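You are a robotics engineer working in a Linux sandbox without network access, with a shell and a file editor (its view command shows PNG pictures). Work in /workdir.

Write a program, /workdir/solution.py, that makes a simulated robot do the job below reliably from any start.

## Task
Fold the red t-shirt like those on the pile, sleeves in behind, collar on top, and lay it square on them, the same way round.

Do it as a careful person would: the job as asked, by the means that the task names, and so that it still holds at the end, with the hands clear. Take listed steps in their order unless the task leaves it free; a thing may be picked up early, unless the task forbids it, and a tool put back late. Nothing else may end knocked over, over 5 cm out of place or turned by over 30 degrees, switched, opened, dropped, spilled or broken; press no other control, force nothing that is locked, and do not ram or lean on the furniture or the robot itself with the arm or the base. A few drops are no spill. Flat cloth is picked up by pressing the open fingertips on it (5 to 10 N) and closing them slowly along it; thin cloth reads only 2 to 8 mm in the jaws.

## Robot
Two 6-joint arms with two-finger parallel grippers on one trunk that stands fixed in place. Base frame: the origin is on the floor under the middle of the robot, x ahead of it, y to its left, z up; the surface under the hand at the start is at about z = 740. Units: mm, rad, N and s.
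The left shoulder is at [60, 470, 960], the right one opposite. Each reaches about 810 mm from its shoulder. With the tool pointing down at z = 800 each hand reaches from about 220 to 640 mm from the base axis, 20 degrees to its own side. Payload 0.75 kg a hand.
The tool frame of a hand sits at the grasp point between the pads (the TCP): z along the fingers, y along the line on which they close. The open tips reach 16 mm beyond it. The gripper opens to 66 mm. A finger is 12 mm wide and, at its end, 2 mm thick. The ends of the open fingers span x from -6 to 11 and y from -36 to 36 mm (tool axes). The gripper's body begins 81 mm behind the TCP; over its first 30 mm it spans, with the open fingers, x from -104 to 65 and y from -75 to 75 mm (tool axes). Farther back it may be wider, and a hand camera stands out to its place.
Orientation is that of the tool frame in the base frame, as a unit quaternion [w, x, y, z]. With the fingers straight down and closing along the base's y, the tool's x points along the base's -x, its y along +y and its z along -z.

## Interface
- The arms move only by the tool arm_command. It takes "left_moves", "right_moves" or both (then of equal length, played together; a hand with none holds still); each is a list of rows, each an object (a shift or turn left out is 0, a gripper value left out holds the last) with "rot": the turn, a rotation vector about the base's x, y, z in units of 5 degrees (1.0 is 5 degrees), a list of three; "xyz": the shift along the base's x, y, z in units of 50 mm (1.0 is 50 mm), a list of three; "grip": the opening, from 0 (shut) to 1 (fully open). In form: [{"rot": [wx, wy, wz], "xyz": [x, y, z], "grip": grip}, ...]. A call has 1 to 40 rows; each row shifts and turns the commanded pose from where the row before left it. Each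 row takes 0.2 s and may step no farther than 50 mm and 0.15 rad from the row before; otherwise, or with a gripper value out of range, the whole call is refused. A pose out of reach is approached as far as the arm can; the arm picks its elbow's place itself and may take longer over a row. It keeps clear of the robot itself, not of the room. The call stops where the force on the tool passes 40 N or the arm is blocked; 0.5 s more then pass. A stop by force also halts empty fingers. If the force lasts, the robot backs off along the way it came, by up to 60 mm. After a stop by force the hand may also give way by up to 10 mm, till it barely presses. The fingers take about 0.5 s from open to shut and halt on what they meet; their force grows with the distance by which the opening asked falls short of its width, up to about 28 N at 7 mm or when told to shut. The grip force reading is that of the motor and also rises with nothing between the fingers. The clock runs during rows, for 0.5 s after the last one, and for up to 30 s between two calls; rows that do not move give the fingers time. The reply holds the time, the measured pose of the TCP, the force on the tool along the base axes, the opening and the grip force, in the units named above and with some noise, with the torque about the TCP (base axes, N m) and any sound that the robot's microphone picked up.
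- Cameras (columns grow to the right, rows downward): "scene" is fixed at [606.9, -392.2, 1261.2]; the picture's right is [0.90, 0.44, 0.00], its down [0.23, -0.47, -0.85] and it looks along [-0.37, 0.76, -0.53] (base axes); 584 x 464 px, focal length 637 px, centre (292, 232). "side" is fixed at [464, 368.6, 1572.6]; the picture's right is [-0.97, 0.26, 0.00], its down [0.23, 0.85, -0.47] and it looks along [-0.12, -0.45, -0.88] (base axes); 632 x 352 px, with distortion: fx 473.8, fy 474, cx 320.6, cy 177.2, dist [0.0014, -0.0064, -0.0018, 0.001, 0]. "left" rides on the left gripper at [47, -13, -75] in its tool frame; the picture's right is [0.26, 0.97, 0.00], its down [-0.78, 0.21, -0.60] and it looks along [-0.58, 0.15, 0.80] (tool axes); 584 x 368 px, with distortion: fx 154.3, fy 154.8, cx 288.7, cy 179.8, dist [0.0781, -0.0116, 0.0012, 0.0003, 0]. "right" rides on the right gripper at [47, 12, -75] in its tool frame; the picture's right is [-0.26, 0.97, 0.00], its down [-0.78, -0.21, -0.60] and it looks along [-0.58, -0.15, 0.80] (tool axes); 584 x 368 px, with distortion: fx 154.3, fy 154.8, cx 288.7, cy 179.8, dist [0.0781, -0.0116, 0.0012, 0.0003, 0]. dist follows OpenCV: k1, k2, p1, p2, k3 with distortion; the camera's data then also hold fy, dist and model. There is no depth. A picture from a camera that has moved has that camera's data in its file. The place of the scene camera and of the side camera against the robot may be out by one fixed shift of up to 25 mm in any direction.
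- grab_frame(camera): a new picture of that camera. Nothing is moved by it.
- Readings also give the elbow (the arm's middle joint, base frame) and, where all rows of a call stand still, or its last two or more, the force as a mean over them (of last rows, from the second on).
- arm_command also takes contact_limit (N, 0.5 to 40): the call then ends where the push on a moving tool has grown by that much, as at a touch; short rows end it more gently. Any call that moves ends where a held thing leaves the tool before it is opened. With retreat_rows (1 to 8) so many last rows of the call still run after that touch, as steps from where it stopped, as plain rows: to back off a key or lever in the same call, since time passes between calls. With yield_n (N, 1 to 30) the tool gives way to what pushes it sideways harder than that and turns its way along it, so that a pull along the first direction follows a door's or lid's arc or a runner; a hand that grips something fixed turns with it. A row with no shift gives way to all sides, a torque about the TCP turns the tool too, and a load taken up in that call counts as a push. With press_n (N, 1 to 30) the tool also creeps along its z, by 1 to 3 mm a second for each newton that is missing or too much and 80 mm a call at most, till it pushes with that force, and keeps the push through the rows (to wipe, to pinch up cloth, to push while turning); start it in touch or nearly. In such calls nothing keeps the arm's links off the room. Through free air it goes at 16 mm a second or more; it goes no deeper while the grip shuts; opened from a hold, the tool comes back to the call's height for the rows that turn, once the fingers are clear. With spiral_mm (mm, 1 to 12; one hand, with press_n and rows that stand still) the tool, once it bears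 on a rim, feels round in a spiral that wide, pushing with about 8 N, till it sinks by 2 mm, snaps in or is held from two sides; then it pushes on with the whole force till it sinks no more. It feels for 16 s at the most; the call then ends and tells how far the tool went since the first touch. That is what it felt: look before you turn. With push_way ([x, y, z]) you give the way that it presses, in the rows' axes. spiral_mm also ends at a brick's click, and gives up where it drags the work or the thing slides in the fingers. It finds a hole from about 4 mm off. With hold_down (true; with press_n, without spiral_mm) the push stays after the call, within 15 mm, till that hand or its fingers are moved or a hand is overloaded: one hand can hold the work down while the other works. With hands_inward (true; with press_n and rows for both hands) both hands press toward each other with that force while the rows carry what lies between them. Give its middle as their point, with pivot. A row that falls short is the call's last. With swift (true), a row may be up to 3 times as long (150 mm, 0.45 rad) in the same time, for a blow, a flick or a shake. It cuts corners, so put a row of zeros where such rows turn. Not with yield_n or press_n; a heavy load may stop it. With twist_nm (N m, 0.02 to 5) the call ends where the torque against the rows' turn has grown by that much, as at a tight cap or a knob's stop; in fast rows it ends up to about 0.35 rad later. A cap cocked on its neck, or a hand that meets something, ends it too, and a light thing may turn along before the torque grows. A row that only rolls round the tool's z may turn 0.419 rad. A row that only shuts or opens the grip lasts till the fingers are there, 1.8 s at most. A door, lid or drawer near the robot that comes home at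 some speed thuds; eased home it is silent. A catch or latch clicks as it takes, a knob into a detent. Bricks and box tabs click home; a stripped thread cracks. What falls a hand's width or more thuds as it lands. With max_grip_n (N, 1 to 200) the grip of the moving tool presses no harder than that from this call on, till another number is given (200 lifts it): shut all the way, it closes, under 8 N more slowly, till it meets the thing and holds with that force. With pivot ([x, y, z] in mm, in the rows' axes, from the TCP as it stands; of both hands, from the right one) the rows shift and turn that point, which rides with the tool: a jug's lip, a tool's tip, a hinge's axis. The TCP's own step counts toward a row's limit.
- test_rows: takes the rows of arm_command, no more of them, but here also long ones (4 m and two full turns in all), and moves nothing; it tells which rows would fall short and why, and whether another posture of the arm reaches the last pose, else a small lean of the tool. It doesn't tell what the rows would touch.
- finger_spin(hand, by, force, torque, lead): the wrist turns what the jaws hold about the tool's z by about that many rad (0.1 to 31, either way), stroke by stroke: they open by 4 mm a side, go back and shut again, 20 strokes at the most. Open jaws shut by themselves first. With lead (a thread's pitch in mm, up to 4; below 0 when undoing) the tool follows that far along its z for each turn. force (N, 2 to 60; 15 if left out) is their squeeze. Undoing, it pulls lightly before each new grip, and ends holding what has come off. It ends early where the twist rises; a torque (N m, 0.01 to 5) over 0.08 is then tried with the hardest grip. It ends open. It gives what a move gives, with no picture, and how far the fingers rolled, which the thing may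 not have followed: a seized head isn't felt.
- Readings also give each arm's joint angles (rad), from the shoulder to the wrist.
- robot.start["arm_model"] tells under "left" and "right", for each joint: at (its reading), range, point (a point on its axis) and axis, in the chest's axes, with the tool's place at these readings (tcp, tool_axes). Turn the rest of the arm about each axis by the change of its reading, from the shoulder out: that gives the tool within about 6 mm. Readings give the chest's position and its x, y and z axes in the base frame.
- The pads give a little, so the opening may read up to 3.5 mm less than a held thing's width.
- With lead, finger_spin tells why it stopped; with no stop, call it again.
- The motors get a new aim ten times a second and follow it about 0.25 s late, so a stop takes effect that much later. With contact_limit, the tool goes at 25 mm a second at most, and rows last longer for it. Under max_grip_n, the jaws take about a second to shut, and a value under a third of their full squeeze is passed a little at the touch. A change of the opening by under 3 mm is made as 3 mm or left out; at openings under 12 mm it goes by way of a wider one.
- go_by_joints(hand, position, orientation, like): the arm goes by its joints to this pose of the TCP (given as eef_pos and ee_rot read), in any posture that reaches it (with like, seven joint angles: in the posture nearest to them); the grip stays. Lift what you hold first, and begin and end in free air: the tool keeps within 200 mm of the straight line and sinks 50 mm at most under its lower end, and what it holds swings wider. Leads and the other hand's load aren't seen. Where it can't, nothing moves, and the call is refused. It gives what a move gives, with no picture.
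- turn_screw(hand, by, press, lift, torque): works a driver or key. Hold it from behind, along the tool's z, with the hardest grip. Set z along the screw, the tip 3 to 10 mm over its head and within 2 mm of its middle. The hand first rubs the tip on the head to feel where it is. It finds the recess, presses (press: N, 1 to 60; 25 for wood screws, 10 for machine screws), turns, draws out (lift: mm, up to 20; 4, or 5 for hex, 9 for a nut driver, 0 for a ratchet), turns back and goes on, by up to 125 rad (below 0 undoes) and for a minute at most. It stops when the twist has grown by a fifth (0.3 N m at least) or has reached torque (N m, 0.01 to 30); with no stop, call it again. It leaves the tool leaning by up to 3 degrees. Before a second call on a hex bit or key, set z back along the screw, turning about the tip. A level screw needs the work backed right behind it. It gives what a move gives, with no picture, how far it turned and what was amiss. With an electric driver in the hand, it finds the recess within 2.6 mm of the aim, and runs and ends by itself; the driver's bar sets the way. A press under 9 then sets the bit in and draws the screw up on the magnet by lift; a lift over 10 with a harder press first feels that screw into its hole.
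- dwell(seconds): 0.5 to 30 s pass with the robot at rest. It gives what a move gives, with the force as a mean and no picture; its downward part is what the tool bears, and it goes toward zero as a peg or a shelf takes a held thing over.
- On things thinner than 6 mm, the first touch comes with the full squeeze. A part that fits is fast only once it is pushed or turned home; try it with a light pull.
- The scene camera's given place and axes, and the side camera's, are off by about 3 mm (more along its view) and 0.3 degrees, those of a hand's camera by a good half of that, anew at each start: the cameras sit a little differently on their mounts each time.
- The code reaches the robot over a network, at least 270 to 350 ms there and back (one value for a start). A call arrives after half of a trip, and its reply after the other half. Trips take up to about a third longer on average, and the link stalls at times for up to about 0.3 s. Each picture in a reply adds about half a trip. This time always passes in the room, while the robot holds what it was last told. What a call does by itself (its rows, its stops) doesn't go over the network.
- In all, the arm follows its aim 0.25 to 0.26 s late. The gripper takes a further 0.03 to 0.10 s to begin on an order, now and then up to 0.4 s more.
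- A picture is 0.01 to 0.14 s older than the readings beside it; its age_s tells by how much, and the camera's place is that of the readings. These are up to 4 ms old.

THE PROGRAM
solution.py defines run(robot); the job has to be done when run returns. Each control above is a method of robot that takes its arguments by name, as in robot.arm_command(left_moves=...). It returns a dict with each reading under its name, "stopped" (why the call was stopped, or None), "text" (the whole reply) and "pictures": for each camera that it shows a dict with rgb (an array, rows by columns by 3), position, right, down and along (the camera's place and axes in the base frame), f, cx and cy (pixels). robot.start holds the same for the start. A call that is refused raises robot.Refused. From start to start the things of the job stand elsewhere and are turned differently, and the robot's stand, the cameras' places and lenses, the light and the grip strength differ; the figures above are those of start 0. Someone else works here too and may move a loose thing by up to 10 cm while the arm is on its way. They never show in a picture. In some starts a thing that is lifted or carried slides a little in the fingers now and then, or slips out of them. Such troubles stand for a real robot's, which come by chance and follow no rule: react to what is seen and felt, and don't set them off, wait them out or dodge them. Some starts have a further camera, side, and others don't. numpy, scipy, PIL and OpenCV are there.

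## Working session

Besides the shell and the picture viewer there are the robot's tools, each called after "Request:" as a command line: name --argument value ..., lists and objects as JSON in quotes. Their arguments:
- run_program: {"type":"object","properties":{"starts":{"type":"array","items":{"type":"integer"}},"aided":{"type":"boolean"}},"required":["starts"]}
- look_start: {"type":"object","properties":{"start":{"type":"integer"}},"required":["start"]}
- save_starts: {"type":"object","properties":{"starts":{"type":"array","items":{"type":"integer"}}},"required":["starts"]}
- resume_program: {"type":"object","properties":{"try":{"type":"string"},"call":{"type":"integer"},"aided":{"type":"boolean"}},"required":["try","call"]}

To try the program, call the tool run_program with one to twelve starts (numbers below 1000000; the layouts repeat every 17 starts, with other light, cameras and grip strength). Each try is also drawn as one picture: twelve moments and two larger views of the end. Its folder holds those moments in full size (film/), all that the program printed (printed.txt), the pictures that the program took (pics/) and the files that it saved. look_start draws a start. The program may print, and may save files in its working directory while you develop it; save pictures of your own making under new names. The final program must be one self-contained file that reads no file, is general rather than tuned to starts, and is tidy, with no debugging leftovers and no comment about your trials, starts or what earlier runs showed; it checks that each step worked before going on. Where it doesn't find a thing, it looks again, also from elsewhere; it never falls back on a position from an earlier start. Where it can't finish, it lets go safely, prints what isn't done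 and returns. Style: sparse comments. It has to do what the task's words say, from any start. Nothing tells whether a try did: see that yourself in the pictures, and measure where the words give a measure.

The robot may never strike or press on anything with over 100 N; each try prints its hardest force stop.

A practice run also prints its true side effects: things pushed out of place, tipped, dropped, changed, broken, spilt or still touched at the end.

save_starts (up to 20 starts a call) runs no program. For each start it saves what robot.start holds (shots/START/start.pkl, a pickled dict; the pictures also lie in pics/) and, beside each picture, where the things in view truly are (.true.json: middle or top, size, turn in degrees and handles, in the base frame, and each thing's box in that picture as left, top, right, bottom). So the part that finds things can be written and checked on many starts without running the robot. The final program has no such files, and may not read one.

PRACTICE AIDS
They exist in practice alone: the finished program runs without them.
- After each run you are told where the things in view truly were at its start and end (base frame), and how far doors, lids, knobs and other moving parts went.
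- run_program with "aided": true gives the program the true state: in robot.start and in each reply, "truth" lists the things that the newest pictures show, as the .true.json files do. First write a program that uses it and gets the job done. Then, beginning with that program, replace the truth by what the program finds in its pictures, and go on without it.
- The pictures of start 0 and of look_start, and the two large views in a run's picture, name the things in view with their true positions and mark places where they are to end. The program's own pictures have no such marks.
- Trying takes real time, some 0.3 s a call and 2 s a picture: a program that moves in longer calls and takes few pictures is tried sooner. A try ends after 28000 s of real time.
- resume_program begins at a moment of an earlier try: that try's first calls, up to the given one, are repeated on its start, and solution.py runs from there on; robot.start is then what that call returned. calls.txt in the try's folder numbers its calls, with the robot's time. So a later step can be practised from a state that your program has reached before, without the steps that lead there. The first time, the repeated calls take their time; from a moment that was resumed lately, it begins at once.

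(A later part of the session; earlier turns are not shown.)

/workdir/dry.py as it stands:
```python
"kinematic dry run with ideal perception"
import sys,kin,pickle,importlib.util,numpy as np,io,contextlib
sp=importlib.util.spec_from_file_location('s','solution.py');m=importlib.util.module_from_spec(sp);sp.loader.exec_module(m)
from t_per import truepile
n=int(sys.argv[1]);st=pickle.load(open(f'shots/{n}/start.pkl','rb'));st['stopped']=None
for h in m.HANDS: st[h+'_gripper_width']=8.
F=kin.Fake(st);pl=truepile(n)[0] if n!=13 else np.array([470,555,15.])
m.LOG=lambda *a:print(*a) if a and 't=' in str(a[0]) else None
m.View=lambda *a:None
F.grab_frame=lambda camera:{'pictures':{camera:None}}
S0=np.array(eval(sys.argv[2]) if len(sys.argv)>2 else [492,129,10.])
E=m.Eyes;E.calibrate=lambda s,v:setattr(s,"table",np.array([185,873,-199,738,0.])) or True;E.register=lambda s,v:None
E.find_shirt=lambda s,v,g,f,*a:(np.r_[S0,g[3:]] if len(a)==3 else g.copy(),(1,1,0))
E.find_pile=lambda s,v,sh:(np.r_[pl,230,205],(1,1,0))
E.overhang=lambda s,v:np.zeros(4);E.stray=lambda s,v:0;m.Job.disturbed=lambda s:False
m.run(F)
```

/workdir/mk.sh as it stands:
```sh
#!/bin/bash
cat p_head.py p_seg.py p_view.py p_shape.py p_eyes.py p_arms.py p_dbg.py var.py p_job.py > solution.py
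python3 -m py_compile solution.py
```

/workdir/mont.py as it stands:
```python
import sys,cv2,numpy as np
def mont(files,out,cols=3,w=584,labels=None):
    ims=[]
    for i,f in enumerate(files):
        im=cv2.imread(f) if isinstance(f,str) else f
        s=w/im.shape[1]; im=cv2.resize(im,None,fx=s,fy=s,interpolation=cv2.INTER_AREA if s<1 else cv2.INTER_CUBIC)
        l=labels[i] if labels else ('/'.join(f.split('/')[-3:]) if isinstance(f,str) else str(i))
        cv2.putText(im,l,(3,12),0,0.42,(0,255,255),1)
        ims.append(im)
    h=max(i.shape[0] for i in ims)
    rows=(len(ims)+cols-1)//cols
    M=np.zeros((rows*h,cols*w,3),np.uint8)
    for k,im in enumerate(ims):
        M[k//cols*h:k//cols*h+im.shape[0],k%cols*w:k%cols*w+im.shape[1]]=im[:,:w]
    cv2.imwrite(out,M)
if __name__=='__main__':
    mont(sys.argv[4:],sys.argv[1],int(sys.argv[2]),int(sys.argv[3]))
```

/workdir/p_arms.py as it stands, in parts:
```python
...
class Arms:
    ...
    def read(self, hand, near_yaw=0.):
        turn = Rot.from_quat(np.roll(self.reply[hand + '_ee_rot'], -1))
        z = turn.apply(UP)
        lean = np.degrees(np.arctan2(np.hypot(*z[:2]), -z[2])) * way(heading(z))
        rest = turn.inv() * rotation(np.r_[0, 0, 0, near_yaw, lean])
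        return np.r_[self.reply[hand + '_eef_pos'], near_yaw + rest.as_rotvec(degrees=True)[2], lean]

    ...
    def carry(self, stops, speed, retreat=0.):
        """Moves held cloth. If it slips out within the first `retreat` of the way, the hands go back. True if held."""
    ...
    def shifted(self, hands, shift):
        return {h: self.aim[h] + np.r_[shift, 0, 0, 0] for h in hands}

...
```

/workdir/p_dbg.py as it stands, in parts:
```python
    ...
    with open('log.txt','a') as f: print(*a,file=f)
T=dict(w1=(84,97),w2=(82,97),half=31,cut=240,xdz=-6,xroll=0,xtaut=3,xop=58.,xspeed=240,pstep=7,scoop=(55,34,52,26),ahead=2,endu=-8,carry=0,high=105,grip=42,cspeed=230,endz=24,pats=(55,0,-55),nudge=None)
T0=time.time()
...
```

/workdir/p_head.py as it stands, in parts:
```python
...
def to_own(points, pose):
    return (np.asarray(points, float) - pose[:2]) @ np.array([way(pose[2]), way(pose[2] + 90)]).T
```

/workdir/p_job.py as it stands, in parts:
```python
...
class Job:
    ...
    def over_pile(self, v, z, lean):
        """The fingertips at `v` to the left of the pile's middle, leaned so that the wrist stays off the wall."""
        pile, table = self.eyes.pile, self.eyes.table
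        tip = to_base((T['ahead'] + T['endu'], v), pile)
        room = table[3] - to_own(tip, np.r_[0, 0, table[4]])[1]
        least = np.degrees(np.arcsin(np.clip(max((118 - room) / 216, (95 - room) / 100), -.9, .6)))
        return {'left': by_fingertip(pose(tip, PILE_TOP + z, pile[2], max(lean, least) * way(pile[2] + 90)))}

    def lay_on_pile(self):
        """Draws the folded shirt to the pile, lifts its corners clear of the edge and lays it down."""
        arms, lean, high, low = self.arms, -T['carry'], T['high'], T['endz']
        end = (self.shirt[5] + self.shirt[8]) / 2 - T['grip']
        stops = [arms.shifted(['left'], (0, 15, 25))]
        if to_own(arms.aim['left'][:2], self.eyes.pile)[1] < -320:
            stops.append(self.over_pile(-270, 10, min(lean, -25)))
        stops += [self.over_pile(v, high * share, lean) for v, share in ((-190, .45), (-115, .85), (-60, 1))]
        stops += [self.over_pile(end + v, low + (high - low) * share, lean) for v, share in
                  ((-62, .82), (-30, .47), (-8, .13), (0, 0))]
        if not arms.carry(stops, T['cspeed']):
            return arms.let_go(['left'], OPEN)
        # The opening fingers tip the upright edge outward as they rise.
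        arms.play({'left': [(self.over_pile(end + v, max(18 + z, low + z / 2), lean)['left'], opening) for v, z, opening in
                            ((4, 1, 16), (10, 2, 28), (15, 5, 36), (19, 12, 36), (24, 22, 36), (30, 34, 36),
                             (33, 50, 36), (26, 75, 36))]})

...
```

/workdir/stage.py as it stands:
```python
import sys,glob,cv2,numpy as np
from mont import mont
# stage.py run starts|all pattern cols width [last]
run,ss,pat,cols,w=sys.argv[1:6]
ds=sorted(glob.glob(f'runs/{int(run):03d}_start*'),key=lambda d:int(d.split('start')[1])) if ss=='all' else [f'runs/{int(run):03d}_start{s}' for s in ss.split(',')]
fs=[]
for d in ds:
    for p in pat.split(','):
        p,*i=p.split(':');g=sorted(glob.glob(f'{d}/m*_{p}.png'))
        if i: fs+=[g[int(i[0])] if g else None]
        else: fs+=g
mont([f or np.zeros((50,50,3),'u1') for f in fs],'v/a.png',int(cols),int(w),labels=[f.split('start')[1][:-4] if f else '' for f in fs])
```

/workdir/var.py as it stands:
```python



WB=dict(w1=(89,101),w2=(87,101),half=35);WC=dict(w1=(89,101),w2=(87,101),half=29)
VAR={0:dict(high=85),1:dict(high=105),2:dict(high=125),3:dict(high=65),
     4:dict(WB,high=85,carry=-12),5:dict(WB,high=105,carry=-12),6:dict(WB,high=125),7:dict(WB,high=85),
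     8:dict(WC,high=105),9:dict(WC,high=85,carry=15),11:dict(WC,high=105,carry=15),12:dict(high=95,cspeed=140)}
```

View /workdir/v/a.png

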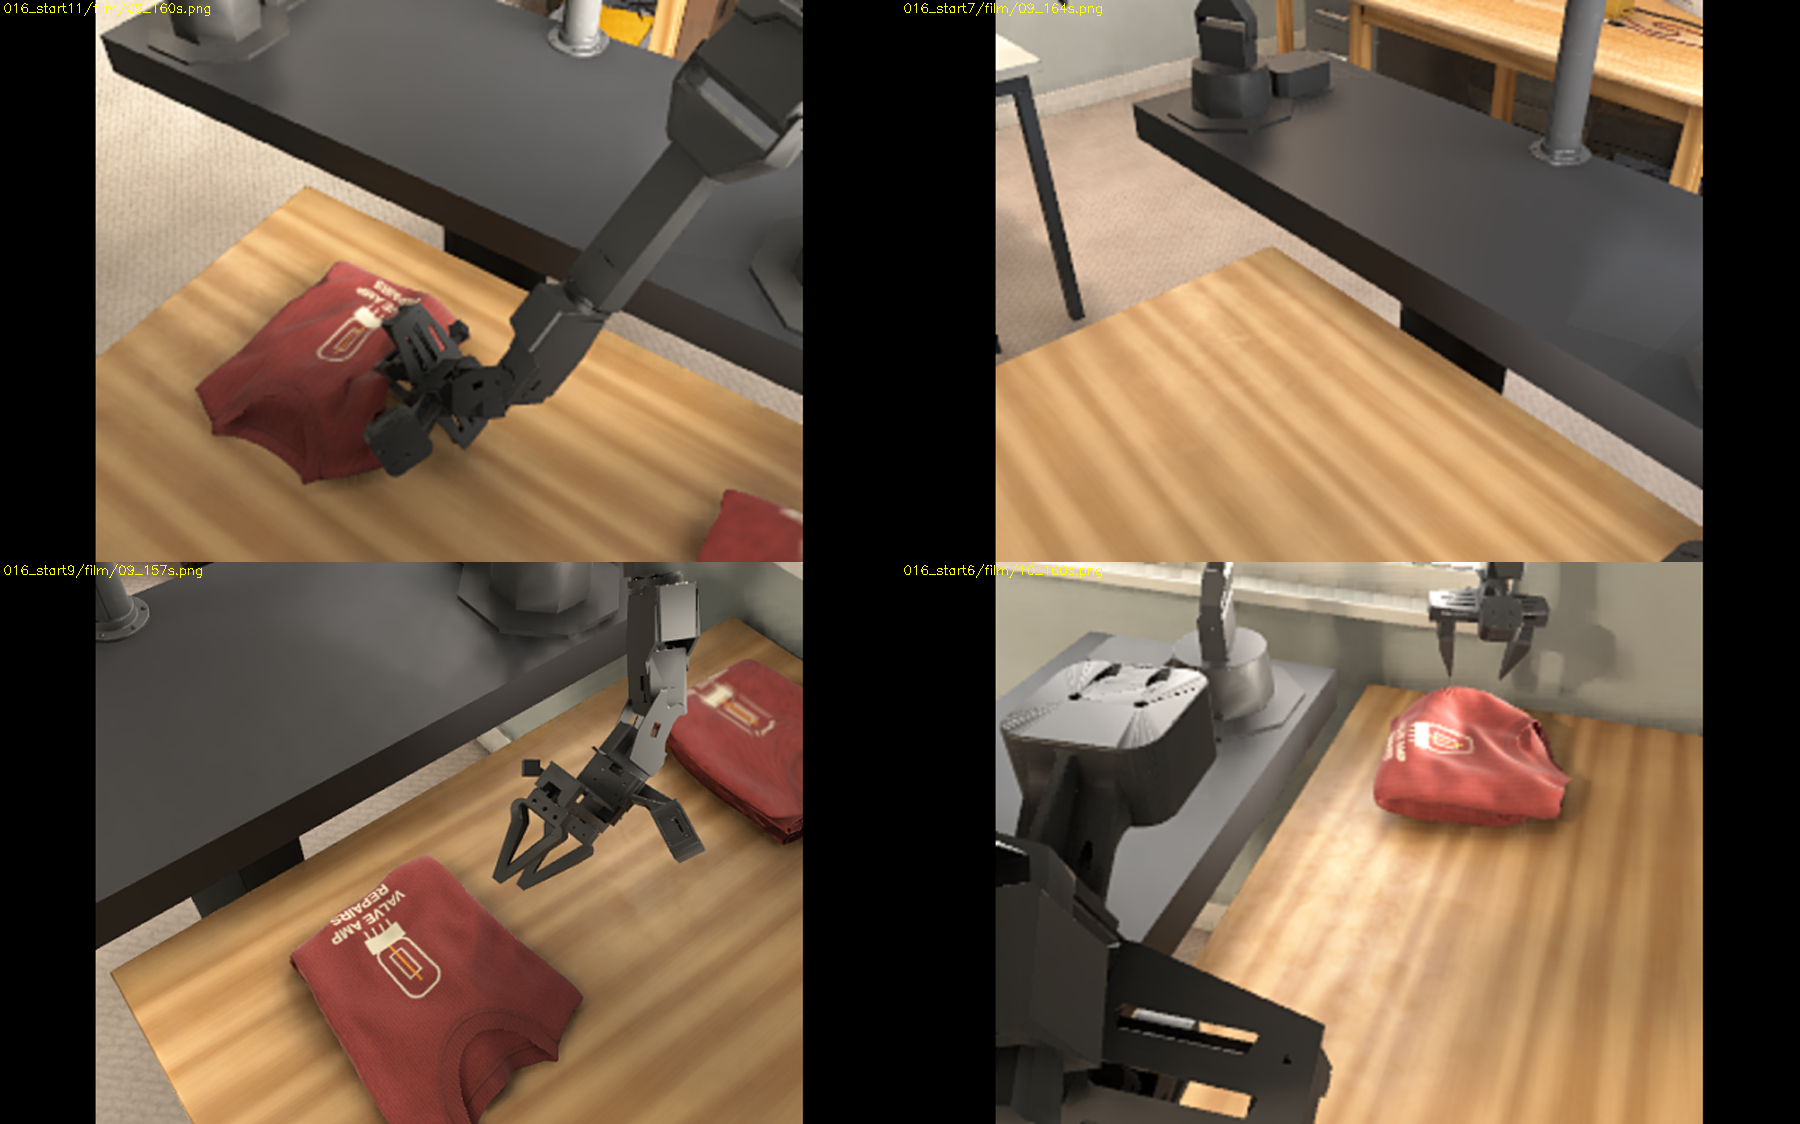

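```bash
cd /workdir && python3 - <<'E'
s=open('p_job.py').read()
old=s[s.index("        arms, lean, high, low = self.arms, -T['carry']"):s.index("        if not arms.carry(stops, T['cspeed'])")]
new='''        arms, lean, high, low = self.arms, T['carry'], T['high'], T['endz']
        end = (self.shirt[5] + self.shirt[8]) / 2 - T['grip']
        stops = [arms.shifted(['left'], (0, 15, 15))]
        if to_own(arms.aim['left'][:2], self.eyes.pile)[1] < -320:
            stops.append(self.over_pile(-270, 5, -20))
        stops += [self.over_pile(v, high * share, lean * k) for v, share, k in ((-190, .5, .5), (-125, .95, 1), (-60, 1, 1))]
        stops += [self.over_pile(end + v, low + (high - low) * share, lean * k) for v, share, k in
                  ((-62, .82, 1), (-30, .47, .6), (-8, .13, .2), (0, 0, 0))]
'''
s=s.replace(old,new).replace("low + z / 2), lean)['left']","low + z / 2), 0)['left']")
open('p_job.py','w').write(s)
d=open('p_dbg.py').read()
d=d.replace("w1=(84,97),w2=(82,97)","w1=(86,95),w2=(85,91)").replace("carry=0,high=105,grip=42","carry=20,high=60,grip=20")
open('p_dbg.py','w').write(d)
open('var.py','w').write('''


D=dict(scoop=(55,46,64,26),grip=32)
VAR={0:dict(D,high=80,carry=0),7:dict(high=55),8:dict(D,high=55),9:dict(D,high=80),11:dict(high=55,carry=0),
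     1:dict(high=55),2:dict(high=70,carry=30),3:dict(high=45,carry=15),4:dict(D,high=65,carry=15),5:dict(high=70,carry=15),6:dict(D,high=55,carry=0),12:dict(high=80,carry=25)}


''')
E
./mk.sh && python3 dry.py 2 2>&1 | tail -25
```

```text
  scoop        t=110.9 real=1  | l [400.  134.7 780.1] e[ 0.  -0.   0.1] Fz -0.2 w 8.0 0.0
   [left] rows 15 ikerr 0.0 dq 0.01 clear 23 reach 407 q4 1.64..1.67 q5 0.76..0.82 q6 -0.94..-0.86 
  scoop        t=114.8 real=1  | l [400.3  90.7 780.1] e[ 0.  -0.   0.1] Fz -0.2 w 8.0 0.0
   [left] rows 8 ikerr 0.0 dq 0.00 clear 22 reach 408 q4 1.67..1.67 q5 0.76..0.76 q6 -0.86..-0.86 
  scoop        t=117.2 real=1  | l [400.2  89.7 779. ] e[-0.1  0.1  0. ] Fz -0.2 w 8.0 0.0
   [left] rows 20 ikerr 0.0 dq 0.26 clear 18 reach 403 q4 -0.63..1.65 q5 0.63..1.13 q6 -0.85..0.73 
  lay_on_pile  t=122.1 real=1  | l [361.  645.9 821.7] e[ 0.  0. -0.] Fz -0.2 w 8.0 0.0
   [left] rows 8 ikerr 0.0 dq 0.15 clear 12 reach 355 q4 -0.54..-0.22 q5 0.72..0.90 q6 -0.17..0.09 !!!!
  lay_on_pile  t=124.5 real=1  | l [358.1 668.9 889.8] e[-0.1  0.1 -0.1] Fz -0.2 w 8.0 0.0
   [left] rows 14 ikerr 0.0 dq 0.15 clear 7 reach 363 q4 -0.39..-0.10 q5 0.90..0.93 q6 -1.83..-0.09 !!!!
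  pat          t=128.2 real=1  | l [368.3 635.6 877. ] e[0. 0. 0.] Fz -0.2 w 8.0 0.0
   [left] rows 5 ikerr 0.0 dq 0.08 clear 38 reach 361 q4 -0.13..-0.11 q5 0.69..0.91 q6 -1.83..-1.79 
  pat          t=130.0 real=1  | l [368.3 635.6 802. ] e[0. 0. 0.] Fz -0.2 w 8.0 0.0
   [left] rows 5 ikerr 0.0 dq 0.09 clear 38 reach 353 q4 -0.13..-0.11 q5 0.72..0.93 q6 -1.82..-1.67 
  pat          t=131.9 real=1  | l [375. 581. 877.] e[0. 0. 0.] Fz -0.2 w 8.0 0.0
   [left] rows 5 ikerr 0.0 dq 0.08 clear 93 reach 348 q4 -0.14..-0.11 q5 0.68..0.91 q6 -1.67..-1.63 
  pat          t=133.7 real=1  | l [375. 581. 802.] e[0. 0. 0.] Fz -0.2 w 8.0 0.0
   [left] rows 5 ikerr 0.0 dq 0.09 clear 93 reach 346 q4 -0.13..-0.11 q5 0.71..0.94 q6 -1.65..-1.50 
  pat          t=135.6 real=1  | l [381.7 526.5 877. ] e[-0.   0.1  0. ] Fz -0.2 w 8.0 0.0
   [left] rows 5 ikerr 0.0 dq 0.08 clear 120 reach 344 q4 -0.14..-0.11 q5 0.69..0.92 q6 -1.50..-1.46 
  pat          t=137.4 real=1  | l [381.7 526.5 802. ] e[-0.   0.1  0. ] Fz -0.2 w 8.0 0.0
   [left] rows 4 ikerr 0.0 dq 0.09 clear 120 reach 346 q4 -0.13..-0.11 q5 0.72..0.94 q6 -1.50..-1.47 
  pat          t=139.1 real=1  | l [381.7 526.5 877. ] e[-0.   0.1  0. ] Fz -0.2 w 8.0 0.0
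   [left] rows 13 ikerr 0.0 dq 0.15 clear 79 reach 511 q4 -0.10..-0.00 q5 0.97..1.91 q6 -1.99..-1.53 
  shoot        t=142.5 real=1  | l [ 345.  596. 1165.] e[0. 0. 0.] Fz -0.2 w 8.0 0.0
```

```bash
cd /workdir && sed -n 1,70p dry.py | cut -c1-260
```

```text
"kinematic dry run with ideal perception"
import sys,kin,pickle,importlib.util,numpy as np,io,contextlib
sp=importlib.util.spec_from_file_location('s','solution.py');m=importlib.util.module_from_spec(sp);sp.loader.exec_module(m)
from t_per import truepile
n=int(sys.argv[1]);st=pickle.load(open(f'shots/{n}/start.pkl','rb'));st['stopped']=None
for h in m.HANDS: st[h+'_gripper_width']=8.
F=kin.Fake(st);pl=truepile(n)[0] if n!=13 else np.array([470,555,15.])
m.LOG=lambda *a:print(*a) if a and 't=' in str(a[0]) else None
m.View=lambda *a:None
F.grab_frame=lambda camera:{'pictures':{camera:None}}
S0=np.array(eval(sys.argv[2]) if len(sys.argv)>2 else [492,129,10.])
E=m.Eyes;E.calibrate=lambda s,v:setattr(s,"table",np.array([185,873,-199,738,0.])) or True;E.register=lambda s,v:None
E.find_shirt=lambda s,v,g,f,*a:(np.r_[S0,g[3:]] if len(a)==3 else g.copy(),(1,1,0))
E.find_pile=lambda s,v,sh:(np.r_[pl,230,205],(1,1,0))
E.overhang=lambda s,v:np.zeros(4);E.stray=lambda s,v:0;m.Job.disturbed=lambda s:False
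m.run(F)
```

```bash
cd /workdir && grep -n -i -B2 -A14 "clear" kin.py | cut -c1-240 | head -70
```

```text
23-BODY=np.array([[x,y,z] for x in(-104,-20,65) for y in(-75,0,75) for z in(-81,-111)]+[[60,0,-68],[-150,0,-130]],float)
24-class Fake:
25:    "kinematic stand-in for the robot: reports reach, joint and clearance trouble"
26-    class Refused(Exception):pass
27-    def __init__(s,start=S,verbose=True):
28-        s.start=dict(start);s.v=verbose
29-        s.q={h:np.array(start[h+'_joint angles']) for h in('left','right')}
30-        s.c={h:(np.array(start[h+'_eef_pos']),Rot.from_quat(np.roll(start[h+'_ee_rot'],-1))) for h in s.q}
31-        s.t=0;s.st=dict(start)
32-    def arm_command(s,left_moves=None,right_moves=None,**kw):
33-        n=0
34-        for h,rows in(('left',left_moves),('right',right_moves)):
35-            if not rows:continue
36-            n=len(rows);assert n<=40
37:            worst=0;dq=0;clear=1e9;reach=0;qs=[]
38-            for r in rows:
39-                d=np.array(r.get('xyz',[0,0,0]))*50;w=np.radians(np.array(r.get('rot',[0,0,0]))*5)
40-                k=3 if kw.get('swift') else 1
41-                assert np.linalg.norm(d)<=50*k and np.linalg.norm(w)<=.15*k,(d,w)
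42-                p,R=s.c[h];p=p+d;R=Rot.from_rotvec(w)*R;s.c[h]=(p,R)
43-                q,e=ik(h,p,R,s.q[h]);dq=max(dq,np.abs(q-s.q[h]).max());s.q[h]=q;worst=max(worst,e);qs.append(q)
44-                B=R.apply(BODY)+p
45:                clear=min(clear,np.maximum(B[:,0]-180,B[:,2]-833).min(),(B[:,2]-742).min(),(740-B[:,1]).min(),(865-B[:,0]).min())
46-                J=fk(h,q)[2];reach=max(reach,np.linalg.norm(J[5][1]-J[1][1]))
47-            qs=np.array(qs)
48:            if s.v:print(f'   [{h}] rows {n} ikerr {worst:.1f} dq {dq:.2f} clear {clear:.0f} reach {reach:.0f} q4 {qs[:,4].min():.2f}..{qs[:,4].max():.2f} q5 {qs[:,5].min():.2f}..{qs[:,5].max():.2f} q6 {qs[:,6].min():.2f}..{qs[:,6].max()
49-            s.st[h+'_eef_pos']=list(np.round(s.c[h][0],1));s.st[h+'_ee_rot']=list(np.roll(s.c[h][1].as_quat(),1));s.st[h+'_joint angles']=list(s.q[h])
50-        s.t+=n*.2+.85;s.st['clock']=round(s.t,1)
51-        return dict(s.st)
52-    def grab_frame(s,camera): return dict(s.st)
53-    def dwell(s,seconds): return dict(s.st)
```

```bash
cd /workdir && sed -i 's|(95 - room) / 100|(101 - room) / 100|' p_job.py && ./mk.sh && python3 dry.py 2 2>&1 | grep -A1 -B1 lay_on
```

```text
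   [left] rows 20 ikerr 0.0 dq 0.26 clear 18 reach 403 q4 -0.63..1.65 q5 0.63..1.13 q6 -0.85..0.73 
  lay_on_pile  t=122.1 real=1  | l [361.  645.9 821.7] e[ 0.  0. -0.] Fz -0.2 w 8.0 0.0
   [left] rows 8 ikerr 0.0 dq 0.16 clear 17 reach 350 q4 -0.64..-0.23 q5 0.71..0.89 q6 -0.16..0.21 
  lay_on_pile  t=124.5 real=1  | l [358.3 667.9 889.4] e[ 0.  0. -0.] Fz -0.2 w 8.0 0.0
   [left] rows 14 ikerr 0.0 dq 0.16 clear 11 reach 363 q4 -0.48..-0.10 q5 0.89..0.93 q6 -1.83..0.00 !!!!
```

Request:
run_program --starts '[0,1,2,3,4,5,6,7,8,9,11,12]' --aided true

```text
start 0: the program ran to its end; ended at 202 s after 96 calls; force stops 0; side effects: none; picture: runs/017_start0/film.png
truly, at the start (base frame, mm): red t-shirt middle [514.0, 132.0, 742.0], its own corners (two of the hem, then the upper outer ends) [[226.0, 266.0, 742.0], [290.0, -93.0, 743.0], [687.0, -117.0, 743.0], [591.0, 424.0, 743.0]], the middle of its top edge [735.0, 170.0, 742.0], 100% lying open; folded red t-shirt middle [463.0, 547.0, 771.0], turned -72.0 degrees; folded red t-shirt middle [473.0, 560.0, 750.0], turned -74.0 degrees
truly, at the end (base frame, mm): red t-shirt middle [450.0, 566.0, 796.0], its own corners (two of the hem, then the upper outer ends) [[520.0, 625.0, 784.0], [540.0, 592.0, 786.0], [519.0, 615.0, 800.0], [513.0, 588.0, 793.0]], the middle of its top edge [577.0, 583.0, 782.0], 27% lying open; folded red t-shirt middle [463.0, 547.0, 771.0], turned -72.0 degrees; folded red t-shirt middle [473.0, 560.0, 750.0], turned -74.0 degrees

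start 1: the program ran to its end; ended at 205 s after 99 calls; force stops 0; side effects: none; picture: runs/017_start1/film.png
truly, at the start (base frame, mm): red t-shirt middle [514.0, 132.0, 742.0], its own corners (two of the hem, then the upper outer ends) [[226.0, 266.0, 742.0], [290.0, -93.0, 743.0], [687.0, -117.0, 743.0], [591.0, 424.0, 743.0]], the middle of its top edge [735.0, 170.0, 742.0], 100% lying open; folded red t-shirt middle [402.0, 564.0, 771.0], turned -78.0 degrees; folded red t-shirt middle [413.0, 577.0, 750.0], turned -81.0 degrees
truly, at the end (base frame, mm): red t-shirt middle [385.0, 558.0, 794.0], its own corners (two of the hem, then the upper outer ends) [[467.0, 654.0, 785.0], [474.0, 522.0, 802.0], [430.0, 619.0, 792.0], [435.0, 547.0, 787.0]], the middle of its top edge [493.0, 561.0, 783.0], 27% lying open; folded red t-shirt middle [402.0, 572.0, 771.0], turned -80.0 degrees; folded red t-shirt middle [413.0, 578.0, 750.0], turned -81.0 degrees

start 2: the program ran to its end; ended at 203 s after 96 calls; force stops 0; side effects: none; picture: runs/017_start2/film.png
truly, at the start (base frame, mm): red t-shirt middle [514.0, 132.0, 742.0], its own corners (two of the hem, then the upper outer ends) [[226.0, 266.0, 742.0], [290.0, -93.0, 743.0], [687.0, -117.0, 743.0], [591.0, 424.0, 743.0]], the middle of its top edge [735.0, 170.0, 742.0], 100% lying open; folded red t-shirt middle [375.0, 581.0, 771.0], turned -83.0 degrees; folded red t-shirt middle [387.0, 590.0, 750.0], turned -86.0 degrees
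truly, at the end (base frame, mm): red t-shirt middle [356.0, 590.0, 794.0], its own corners (two of the hem, then the upper outer ends) [[450.0, 610.0, 791.0], [446.0, 506.0, 786.0], [410.0, 643.0, 796.0], [405.0, 536.0, 789.0]], the middle of its top edge [483.0, 586.0, 789.0], 27% lying open; folded red t-shirt middle [375.0, 581.0, 771.0], turned -83.0 degrees; folded red t-shirt middle [387.0, 590.0, 750.0], turned -86.0 degrees

start 3: the program ran to its end; ended at 185 s after 90 calls; force stops 0; side effects: none; picture: runs/017_start3/film.png
truly, at the start (base frame, mm): red t-shirt middle [514.0, 132.0, 742.0], its own corners (two of the hem, then the upper outer ends) [[226.0, 266.0, 742.0], [290.0, -93.0, 743.0], [687.0, -117.0, 743.0], [591.0, 424.0, 743.0]], the middle of its top edge [735.0, 170.0, 742.0], 100% lying open; folded red t-shirt middle [411.0, 574.0, 771.0], turned -89.0 degrees; folded red t-shirt middle [420.0, 577.0, 750.0], turned -92.0 degrees
truly, at the end (base frame, mm): red t-shirt middle [392.0, 576.0, 794.0], its own corners (two of the hem, then the upper outer ends) [[483.0, 588.0, 793.0], [476.0, 499.0, 793.0], [454.0, 633.0, 796.0], [440.0, 544.0, 787.0]], the middle of its top edge [508.0, 569.0, 785.0], 26% lying open; folded red t-shirt middle [413.0, 590.0, 771.0], turned -92.0 degrees; folded red t-shirt middle [420.0, 581.0, 750.0], turned -93.0 degrees

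start 4: the program ran to its end; ended at 187 s after 88 calls; force stops 0; side effects: none; picture: runs/017_start4/film.png
truly, at the start (base frame, mm): red t-shirt middle [514.0, 132.0, 742.0], its own corners (two of the hem, then the upper outer ends) [[226.0, 266.0, 742.0], [290.0, -93.0, 743.0], [687.0, -116.0, 743.0], [591.0, 424.0, 743.0]], the middle of its top edge [734.0, 171.0, 742.0], 100% lying open; folded red t-shirt middle [417.0, 566.0, 771.0], turned -93.0 degrees; folded red t-shirt middle [426.0, 566.0, 750.0], turned -96.0 degrees
truly, at the end (base frame, mm): red t-shirt middle [393.0, 554.0, 794.0], its own corners (two of the hem, then the upper outer ends) [[465.0, 496.0, 788.0], [438.0, 504.0, 786.0], [462.0, 600.0, 791.0], [423.0, 552.0, 784.0]], the middle of its top edge [524.0, 555.0, 783.0], 24% lying open; folded red t-shirt middle [420.0, 589.0, 771.0], turned -96.0 degrees; folded red t-shirt middle [427.0, 571.0, 750.0], turned -97.0 degrees

start 5: the program ran to its end; ended at 205 s after 96 calls; force stops 0; side effects: none; picture: runs/017_start5/film.png
truly, at the start (base frame, mm): red t-shirt middle [514.0, 132.0, 742.0], its own corners (two of the hem, then the upper outer ends) [[226.0, 266.0, 742.0], [290.0, -93.0, 743.0], [687.0, -117.0, 743.0], [591.0, 424.0, 743.0]], the middle of its top edge [735.0, 170.0, 742.0], 100% lying open; folded red t-shirt middle [503.0, 555.0, 771.0], turned -70.0 degrees; folded red t-shirt middle [511.0, 567.0, 750.0], turned -72.0 degrees
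truly, at the end (base frame, mm): red t-shirt middle [490.0, 541.0, 791.0], its own corners (two of the hem, then the upper outer ends) [[588.0, 588.0, 787.0], [599.0, 501.0, 783.0], [527.0, 613.0, 792.0], [546.0, 510.0, 790.0]], the middle of its top edge [608.0, 583.0, 783.0], 27% lying open; folded red t-shirt middle [491.0, 577.0, 771.0], turned -71.0 degrees; folded red t-shirt middle [509.0, 573.0, 750.0], turned -73.0 degrees

start 6: the program ran to its end; ended at 187 s after 98 calls; force stops 0; side effects: none; picture: runs/017_start6/film.png
truly, at the start (base frame, mm): red t-shirt middle [514.0, 132.0, 742.0], its own corners (two of the hem, then the upper outer ends) [[226.0, 266.0, 742.0], [290.0, -93.0, 743.0], [687.0, -117.0, 743.0], [591.0, 424.0, 743.0]], the middle of its top edge [735.0, 170.0, 742.0], 100% lying open; folded red t-shirt middle [401.0, 537.0, 771.0], turned -71.0 degrees; folded red t-shirt middle [410.0, 549.0, 750.0], turned -74.0 degrees
truly, at the end (base frame, mm): red t-shirt middle [384.0, 531.0, 795.0], its own corners (two of the hem, then the upper outer ends) [[469.0, 583.0, 788.0], [471.0, 506.0, 786.0], [436.0, 592.0, 798.0], [431.0, 504.0, 793.0]], the middle of its top edge [504.0, 567.0, 783.0], 26% lying open; folded red t-shirt middle [397.0, 556.0, 771.0], turned -75.0 degrees; folded red t-shirt middle [409.0, 555.0, 750.0], turned -75.0 degrees

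start 7: the program ran to its end; ended at 186 s after 89 calls; force stops 0; side effects: none; picture: runs/017_start7/film.png
truly, at the start (base frame, mm): red t-shirt middle [514.0, 132.0, 742.0], its own corners (two of the hem, then the upper outer ends) [[226.0, 266.0, 742.0], [290.0, -93.0, 743.0], [687.0, -117.0, 743.0], [591.0, 424.0, 743.0]], the middle of its top edge [735.0, 170.0, 742.0], 100% lying open; folded red t-shirt middle [450.0, 574.0, 771.0], turned -92.0 degrees; folded red t-shirt middle [459.0, 576.0, 750.0], turned -94.0 degrees
truly, at the end (base frame, mm): red t-shirt middle [436.0, 571.0, 792.0], its own corners (two of the hem, then the upper outer ends) [[538.0, 601.0, 787.0], [538.0, 495.0, 790.0], [496.0, 597.0, 793.0], [490.0, 540.0, 791.0]], the middle of its top edge [555.0, 564.0, 783.0], 28% lying open; folded red t-shirt middle [452.0, 598.0, 771.0], turned -95.0 degrees

start 8: the program ran to its end; ended at 193 s after 89 calls; force stops 0; side effects: none; picture: runs/017_start8/film.png
truly, at the start (base frame, mm): red t-shirt middle [514.0, 132.0, 742.0], its own corners (two of the hem, then the upper outer ends) [[226.0, 266.0, 742.0], [290.0, -93.0, 743.0], [687.0, -117.0, 743.0], [591.0, 424.0, 743.0]], the middle of its top edge [735.0, 170.0, 742.0], 100% lying open; folded red t-shirt middle [398.0, 556.0, 771.0], turned -89.0 degrees
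truly, at the end (base frame, mm): red t-shirt middle [393.0, 531.0, 789.0], its own corners (two of the hem, then the upper outer ends) [[473.0, 567.0, 804.0], [470.0, 421.0, 750.0], [495.0, 449.0, 769.0], [451.0, 524.0, 787.0]], the middle of its top edge [509.0, 544.0, 783.0], 30% lying open; folded red t-shirt middle [398.0, 557.0, 771.0], turned -89.0 degrees; folded red t-shirt middle [407.0, 560.0, 750.0], turned -91.0 degrees

start 9: the program ran to its end; ended at 198 s after 88 calls; force stops 0; side effects: none; picture: runs/017_start9/film.png
truly, at the start (base frame, mm): red t-shirt middle [514.0, 132.0, 742.0], its own corners (two of the hem, then the upper outer ends) [[226.0, 266.0, 742.0], [290.0, -93.0, 743.0], [687.0, -117.0, 743.0], [591.0, 424.0, 743.0]], the middle of its top edge [735.0, 170.0, 742.0], 100% lying open; folded red t-shirt middle [388.0, 559.0, 771.0], turned -89.0 degrees; folded red t-shirt middle [397.0, 563.0, 750.0], turned -91.0 degrees
truly, at the end (base frame, mm): red t-shirt middle [367.0, 557.0, 794.0], its own corners (two of the hem, then the upper outer ends) [[470.0, 591.0, 797.0], [478.0, 529.0, 789.0], [415.0, 606.0, 796.0], [419.0, 538.0, 790.0]], the middle of its top edge [483.0, 568.0, 788.0], 26% lying open; folded red t-shirt middle [388.0, 559.0, 771.0], turned -89.0 degrees; folded red t-shirt middle [397.0, 563.0, 750.0], turned -91.0 degrees

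start 11: the program ran to its end; ended at 190 s after 89 calls; force stops 0; side effects: none; picture: runs/017_start11/film.png
truly, at the start (base frame, mm): red t-shirt middle [514.0, 132.0, 742.0], its own corners (two of the hem, then the upper outer ends) [[226.0, 266.0, 742.0], [290.0, -93.0, 743.0], [687.0, -117.0, 743.0], [591.0, 424.0, 743.0]], the middle of its top edge [735.0, 170.0, 742.0], 100% lying open; folded red t-shirt middle [417.0, 552.0, 771.0], turned -80.0 degrees; folded red t-shirt middle [428.0, 565.0, 750.0], turned -83.0 degrees
truly, at the end (base frame, mm): red t-shirt middle [400.0, 567.0, 794.0], its own corners (two of the hem, then the upper outer ends) [[497.0, 602.0, 794.0], [503.0, 545.0, 790.0], [463.0, 626.0, 804.0], [455.0, 540.0, 791.0]], the middle of its top edge [523.0, 567.0, 783.0], 27% lying open; folded red t-shirt middle [417.0, 552.0, 771.0], turned -80.0 degrees; folded red t-shirt middle [428.0, 565.0, 750.0], turned -83.0 degrees

start 12: the program ran to its end; ended at 205 s after 97 calls; force stops 0; side effects: none; picture: runs/017_start12/film.png
truly, at the start (base frame, mm): red t-shirt middle [514.0, 132.0, 742.0], its own corners (two of the hem, then the upper outer ends) [[226.0, 266.0, 742.0], [290.0, -93.0, 743.0], [687.0, -117.0, 743.0], [591.0, 424.0, 743.0]], the middle of its top edge [735.0, 170.0, 742.0], 100% lying open; folded red t-shirt middle [533.0, 557.0, 771.0], turned -81.0 degrees; folded red t-shirt middle [545.0, 569.0, 750.0], turned -84.0 degrees
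truly, at the end (base frame, mm): red t-shirt middle [514.0, 559.0, 797.0], its own corners (two of the hem, then the upper outer ends) [[603.0, 626.0, 785.0], [605.0, 530.0, 785.0], [562.0, 600.0, 794.0], [554.0, 519.0, 808.0]], the middle of its top edge [622.0, 540.0, 783.0], 25% lying open; folded red t-shirt middle [533.0, 564.0, 771.0], turned -82.0 degrees; folded red t-shirt middle [545.0, 569.0, 750.0], turned -84.0 degrees
```

```bash
cd /workdir && python3 oc.py 17 2>&1 | head -90; python3 sh.py 17 2>&1 | head -40; python3 stage.py 17 all f3:-1,end:0 6 300
```

```text
== 0 scoop:(55,46,64,26),grip:32,high:80,carry:0
   f2   hem   10  -8 slv   36 -27 near   77  -87 =164 far  108  -57 =165
   f3   hem   26   7 slv   33   2 near   96  -73 =169 far  117 -115 =232 | u near 4 8 far 217 231 hem 197 204 neck 250,-8 top 52 zmin 5
   end  hem   58  20 slv   62  26 near  116  -64 =180 far  120  -96 =216 | u near -113 -102 far 82 100 hem 79 87 neck 123,6 top 91 zmin 41 pile [0. 0. 0.] [ 2.9 25.1  1.  -7.1] stray 65.0
   end2 hem   57  19 slv   47  24 near  109  -70 =179 far  122 -105 =227 | u near -114 -108 far 77 108 hem 78 87 neck 120,-1 top 89 zmin 30 pile [0. 0. 0.] [ 3.5 16.1  6.1 -7.2] stray 69.0
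== 1 high:55
   f2   hem   51  -3 slv   42 -49 near   84  -91 =175 far  108  -76 =184
   f3   hem   71 -42 slv   45 -28 near   92  -79 =171 far  121  -78 =199 | u near 14 -6 far 229 254 hem 226 200 neck 252,10 top 43 zmin 8
   end  hem   74 -49 slv   49 -16 near   79  -97 =176 far  101  -69 =170 | u near -137 -138 far 76 101 hem 75 54 neck 75,-21 top 85 zmin 48 pile [0. 0. 0.] [-5.5  2.  25.7  0.4] stray 0.0
   end2 hem   69 -62 slv   41 -30 near   64 -115 =179 far   96  -71 =167 | u near -134 -124 far 78 116 hem 78 62 neck 88,-27 top 85 zmin 43 pile [ 0.  8. -2.] [-4.3  3.3 21.4 -1.1] stray 0.0
== 2 high:70,carry:30
   f2   hem   16 -38 slv   37 -51 near   92 -104 =196 far   98  -57 =155
   f3   hem   11 -39 slv   37 -56 near   85  -87 =172 far   99  -91 =190 | u near 9 1 far 239 248 hem 219 202 neck 255,-2 top 37 zmin 6
   end  hem   18 -83 slv   58 -47 near  105  -70 =175 far   88  -98 =186 | u near -124 -142 far 101 68 hem 70 55 neck 96,-11 top 85 zmin 43 pile [0. 0. 0.] [-7.   1.  24.2 -1.3] stray 0.0
   end2 hem   20 -83 slv   57 -48 near  104  -72 =176 far   90  -68 =158 | u near -122 -132 far 103 114 hem 78 61 neck 108,-8 top 84 zmin 43 pile [0. 0. 0.] [-6.2 -0.7 18.8  1.8] stray 0.0
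== 3 high:45,carry:15
   f2   hem   25 -19 slv   62 -57 near   92  -97 =189 far  100  -89 =189
   f3   hem    3 -52 slv   46 -45 near   92  -83 =175 far  109  -98 =207 | u near 14 6 far 237 248 hem 219 200 neck 256,0 top 40 zmin 4
   end  hem   13 -76 slv   58 -31 near   86 -103 =189 far   88  -74 =162 | u near -126 -117 far 80 103 hem 72 64 neck 97,-7 top 82 zmin 46 pile [0. 0. 0.] [-5.5  8.8 17.7 -4.3] stray 0.0
== 4 scoop:(55,46,64,26),grip:32,high:65,carry:15
   f2   hem  -34  15 slv    2 -48 near   50  -85 =135 far   86  -86 =172
   f3   hem  -55 -15 slv    9 -41 near   78  -77 =155 far   82  -95 =177 | u near 15 -24 far 221 226 hem 179 153 neck 250,-25 top 55 zmin 1
   end  hem  -67 -61 slv   36 -14 near   87  -64 =151 far   -8 -169 =161 | u near -51 -120 far 114 -14 hem 52 24 neck 107,-5 top 94 zmin 9 pile [0. 0. 0.] [-5.2 16.6  7.9 11.8] stray 0.0
== 5 high:70,carry:15
   f2   hem   23 -10 slv   44 -58 near   83  -95 =178 far  100  -91 =191
   f3   hem   12 -18 slv   47 -46 near   89  -83 =172 far  110  -91 =201 | u near 19 12 far 224 243 hem 230 220 neck 244,9 top 42 zmin 4
   end  hem   10 -75 slv   55 -49 near   93  -79 =172 far  102  -94 =196 | u near -135 -151 far 73 83 hem 76 58 neck 85,0 top 74 zmin 32 pile [0. 0. 0.] [ -8.7  15.9  31.3 -10.2] stray 0.0
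   end2 hem  -21-107 slv   22 -81 near   60 -108 =168 far   27 -120 =147 | u near -106 -135 far 125 113 hem 95 77 neck 113,-32 top 79 zmin 28 pile [-12.  22.  -1.] [-4.2 16.6 10.8 -6. ] stray 0.0
== 6 scoop:(55,46,64,26),grip:32,high:55,carry:0
   f2   hem   -6 -22 slv   50 -51 near   73  -98 =171 far   97  -83 =180
   f3   hem   18 -34 slv   37 -44 near   82  -87 =169 far  101 -111 =212 | u near 9 -2 far 233 239 hem 224 203 neck 246,-1 top 44 zmin 5
   end  hem   22 -50 slv   43 -38 near   92  -88 =180 far   96  -84 =180 | u near -133 -137 far 95 91 hem 77 53 neck 91,-7 top 81 zmin 40 pile [0. 0. 0.] [-4.5 11.1 24.3 -9.4] stray 0.0
   end2 hem    7 -67 slv   25 -59 near   61 -118 =179 far   86  -95 =181 | u near -133 -129 far 89 107 hem 77 59 neck 106,-17 top 80 zmin 45 pile [-4. 19. -4.] [-3.3 11.6 19.9 -9.9] stray 0.0
== 7 high:55
   f2   hem   19 -22 slv   35 -69 near   92  -91 =183 far   94  -95 =189
   f3   hem   22 -39 slv   15 -44 near   86  -88 =174 far  108 -113 =221 | u near 4 6 far 226 227 hem 223 224 neck 235,-8 top 40 zmin 1
   end  hem   30 -76 slv   25 -33 near   79  -94 =173 far  114 -113 =227 | u near -127 -126 far 90 97 hem 87 91 neck 105,-6 top 78 zmin 44 pile [0. 0. 0.] [-2.9 17.  13.2 -4.3] stray 0.0
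== 8 scoop:(55,46,64,26),grip:32,high:55
   f2   hem   30 -18 slv   34 -65 near   92  -97 =189 far   96  -99 =195
   f3   hem   17  -5 slv    3 -45 near   94  -74 =168 far  107 -126 =233 | u near 4 18 far 225 229 hem 208 202 neck 246,4 top 45 zmin 1
   end  hem   10-136 slv -109 -33 near   82 -113 =195 far   96 -178 =274 | u near -116 -99 far 102 70 hem 75 70 neck 111,-14 top 84 zmin 10 pile [0. 0. 0.] [ 1.7 -3.3  4.5 17.6] stray 0.0
== 9 scoop:(55,46,64,26),grip:32,high:80
   f2   hem   16 -23 slv   47 -45 near   92 -100 =192 far  107  -90 =197
   f3   hem   19 -29 slv   36 -35 near   95  -86 =181 far  112 -102 =214 | u near 16 11 far 225 232 hem 233 232 neck 242,0 top 36 zmin 1
   end  hem   31 -32 slv   47 -22 near   81 -103 =184 far   99 -116 =215 | u near -132 -112 far 83 80 hem 83 89 neck 95,7 top 81 zmin 36 pile [0. 0. 0.] [-6.5  0.1 21.   2.6] stray 0.0
== 11 high:55,carry:0
   f2   hem   26  -8 slv   49 -60 near   92  -96 =188 far   94  -88 =182
   f3   hem   23 -19 slv   49 -36 near   95  -88 =183 far  108 -111 =219 | u near 8 6 far 227 230 hem 218 215 neck 240,-12 top 35 zmin 2
   end  hem   35 -22 slv   65 -18 near  118  -66 =184 far  111 -105 =216 | u near -102 -124 far 102 82 hem 87 83 neck 107,-4 top 78 zmin 45 pile [0. 0. 0.] [-4.4 13.4 19.  -8.2] stray 0.0
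== 12 high:80,carry:25
   f2   hem    9 -12 slv   32 -62 near   85  -90 =175 far   70 -107 =177
   f3   hem   73  14 slv   45 -42 near   91  -84 =175 far  104 -104 =208 | u near 7 24 far 231 230 hem 226 224 neck 241,-10 top 43 zmin 8
   end  hem   57 -38 slv   39 -39 near   88  -83 =171 far  112 -112 =224 | u near -137 -119 far 73 71 hem 79 67 neck 77,-30 top 84 zmin 44 pile [0. 0. 0.] [-7.4  1.4 23.4 -1.4] stray 3.5
   end2 hem   52 -44 slv   32 -47 near   77  -90 =167 far  106 -119 =225 | u near -133 -111 far 71 75 hem 78 67 neck 85,-36 top 86 zmin 38 pile [ 0.  7. -1.] [-7.   1.7 17.7 -1.9] stray 0.0
17  0 neck   6 rel. to neck: hem   18  -1 slv   15  10 near    6  -5 far  -11   5 | d-9,z43,F15 d47,z46,F3 d51,z41,F3 w 9.2 scoop:(55,46,64,26),grip:32,high:80,carry:0
17  1 neck -21 rel. to neck: hem   34  24 slv   35  43 near   18  13 far   11  40 | d-8,z40,F2 d35,z32,F4 d37,z30,F-0 w 5.8 high:55
17  2 neck -11 rel. to neck: hem   16 -35 slv   30  18 near   29  26 far   -2   2 | d-8,z41,F2 d32,z36,F8 d39,z32,F1 w 9.0 high:70,carry:30
17  3 neck  -7 rel. to neck: hem   17 -17 slv   19  21 near    1 -13 far  -14  31 | d-8,z40,F3 d32,z36,F2 d40,z36,F-0 w 6.8 high:45,carry:15
17  4 neck  -5 rel. to neck: hem  -32 -66 slv    7   7 near  -11  -7 far -110 -94 | d-8,z41,F3 d47,z31,F6 d47,z26,F-0 w 9.4 scoop:(55,46,64,26),grip:32,high:65,carry:15
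17  5 neck   0 rel. to neck: hem    7 -48 slv   17   6 near   13  13 far    1   6 | d-11,z39,F3 d32,z36,F1 d37,z38,F3 w 6.1 high:70,carry:15
17  6 neck  -7 rel. to neck: hem   10 -10 slv   12  12 near   16   5 far    1  33 | d-8,z45,F2 d44,z30,F7 d51,z30,F0 w 8.0 scoop:(55,46,64,26),grip:32,high:55,carry:0
17  7 neck  -6 rel. to neck: hem    6 -39 slv    8   9 near   -9  -8 far    4  -2 | d-8,z41,F3 d36,z42,F4 d38,z39,F2 w 6.2 high:55
17  8 neck -14 rel. to neck: hem   11-113 slv  -94  30 near    6 -21 far    7 -34 | d-8,z42,F12 d46,z43,F3 d51,z40,F2 w 7.0 scoop:(55,46,64,26),grip:32,high:55
17  9 neck   7 rel. to neck: hem    5 -10 slv    4   6 near  -21 -24 far  -20 -21 | d-9,z41,F7 d45,z42,F2 d50,z39,F1 w 6.9 scoop:(55,46,64,26),grip:32,high:80
17 11 neck  -4 rel. to neck: hem    4 -11 slv    8  10 near   15  14 far   -5  -2 | d-8,z41,F6 d33,z42,F7 d41,z38,F2 w 8.6 high:55,carry:0
17 12 neck -30 rel. to neck: hem    4 -32 slv   14  23 near   17  21 far   28  12 | d-7,z37,F4 d34,z29,F4 d41,z30,F-0 w 8.4 high:80,carry:25
```

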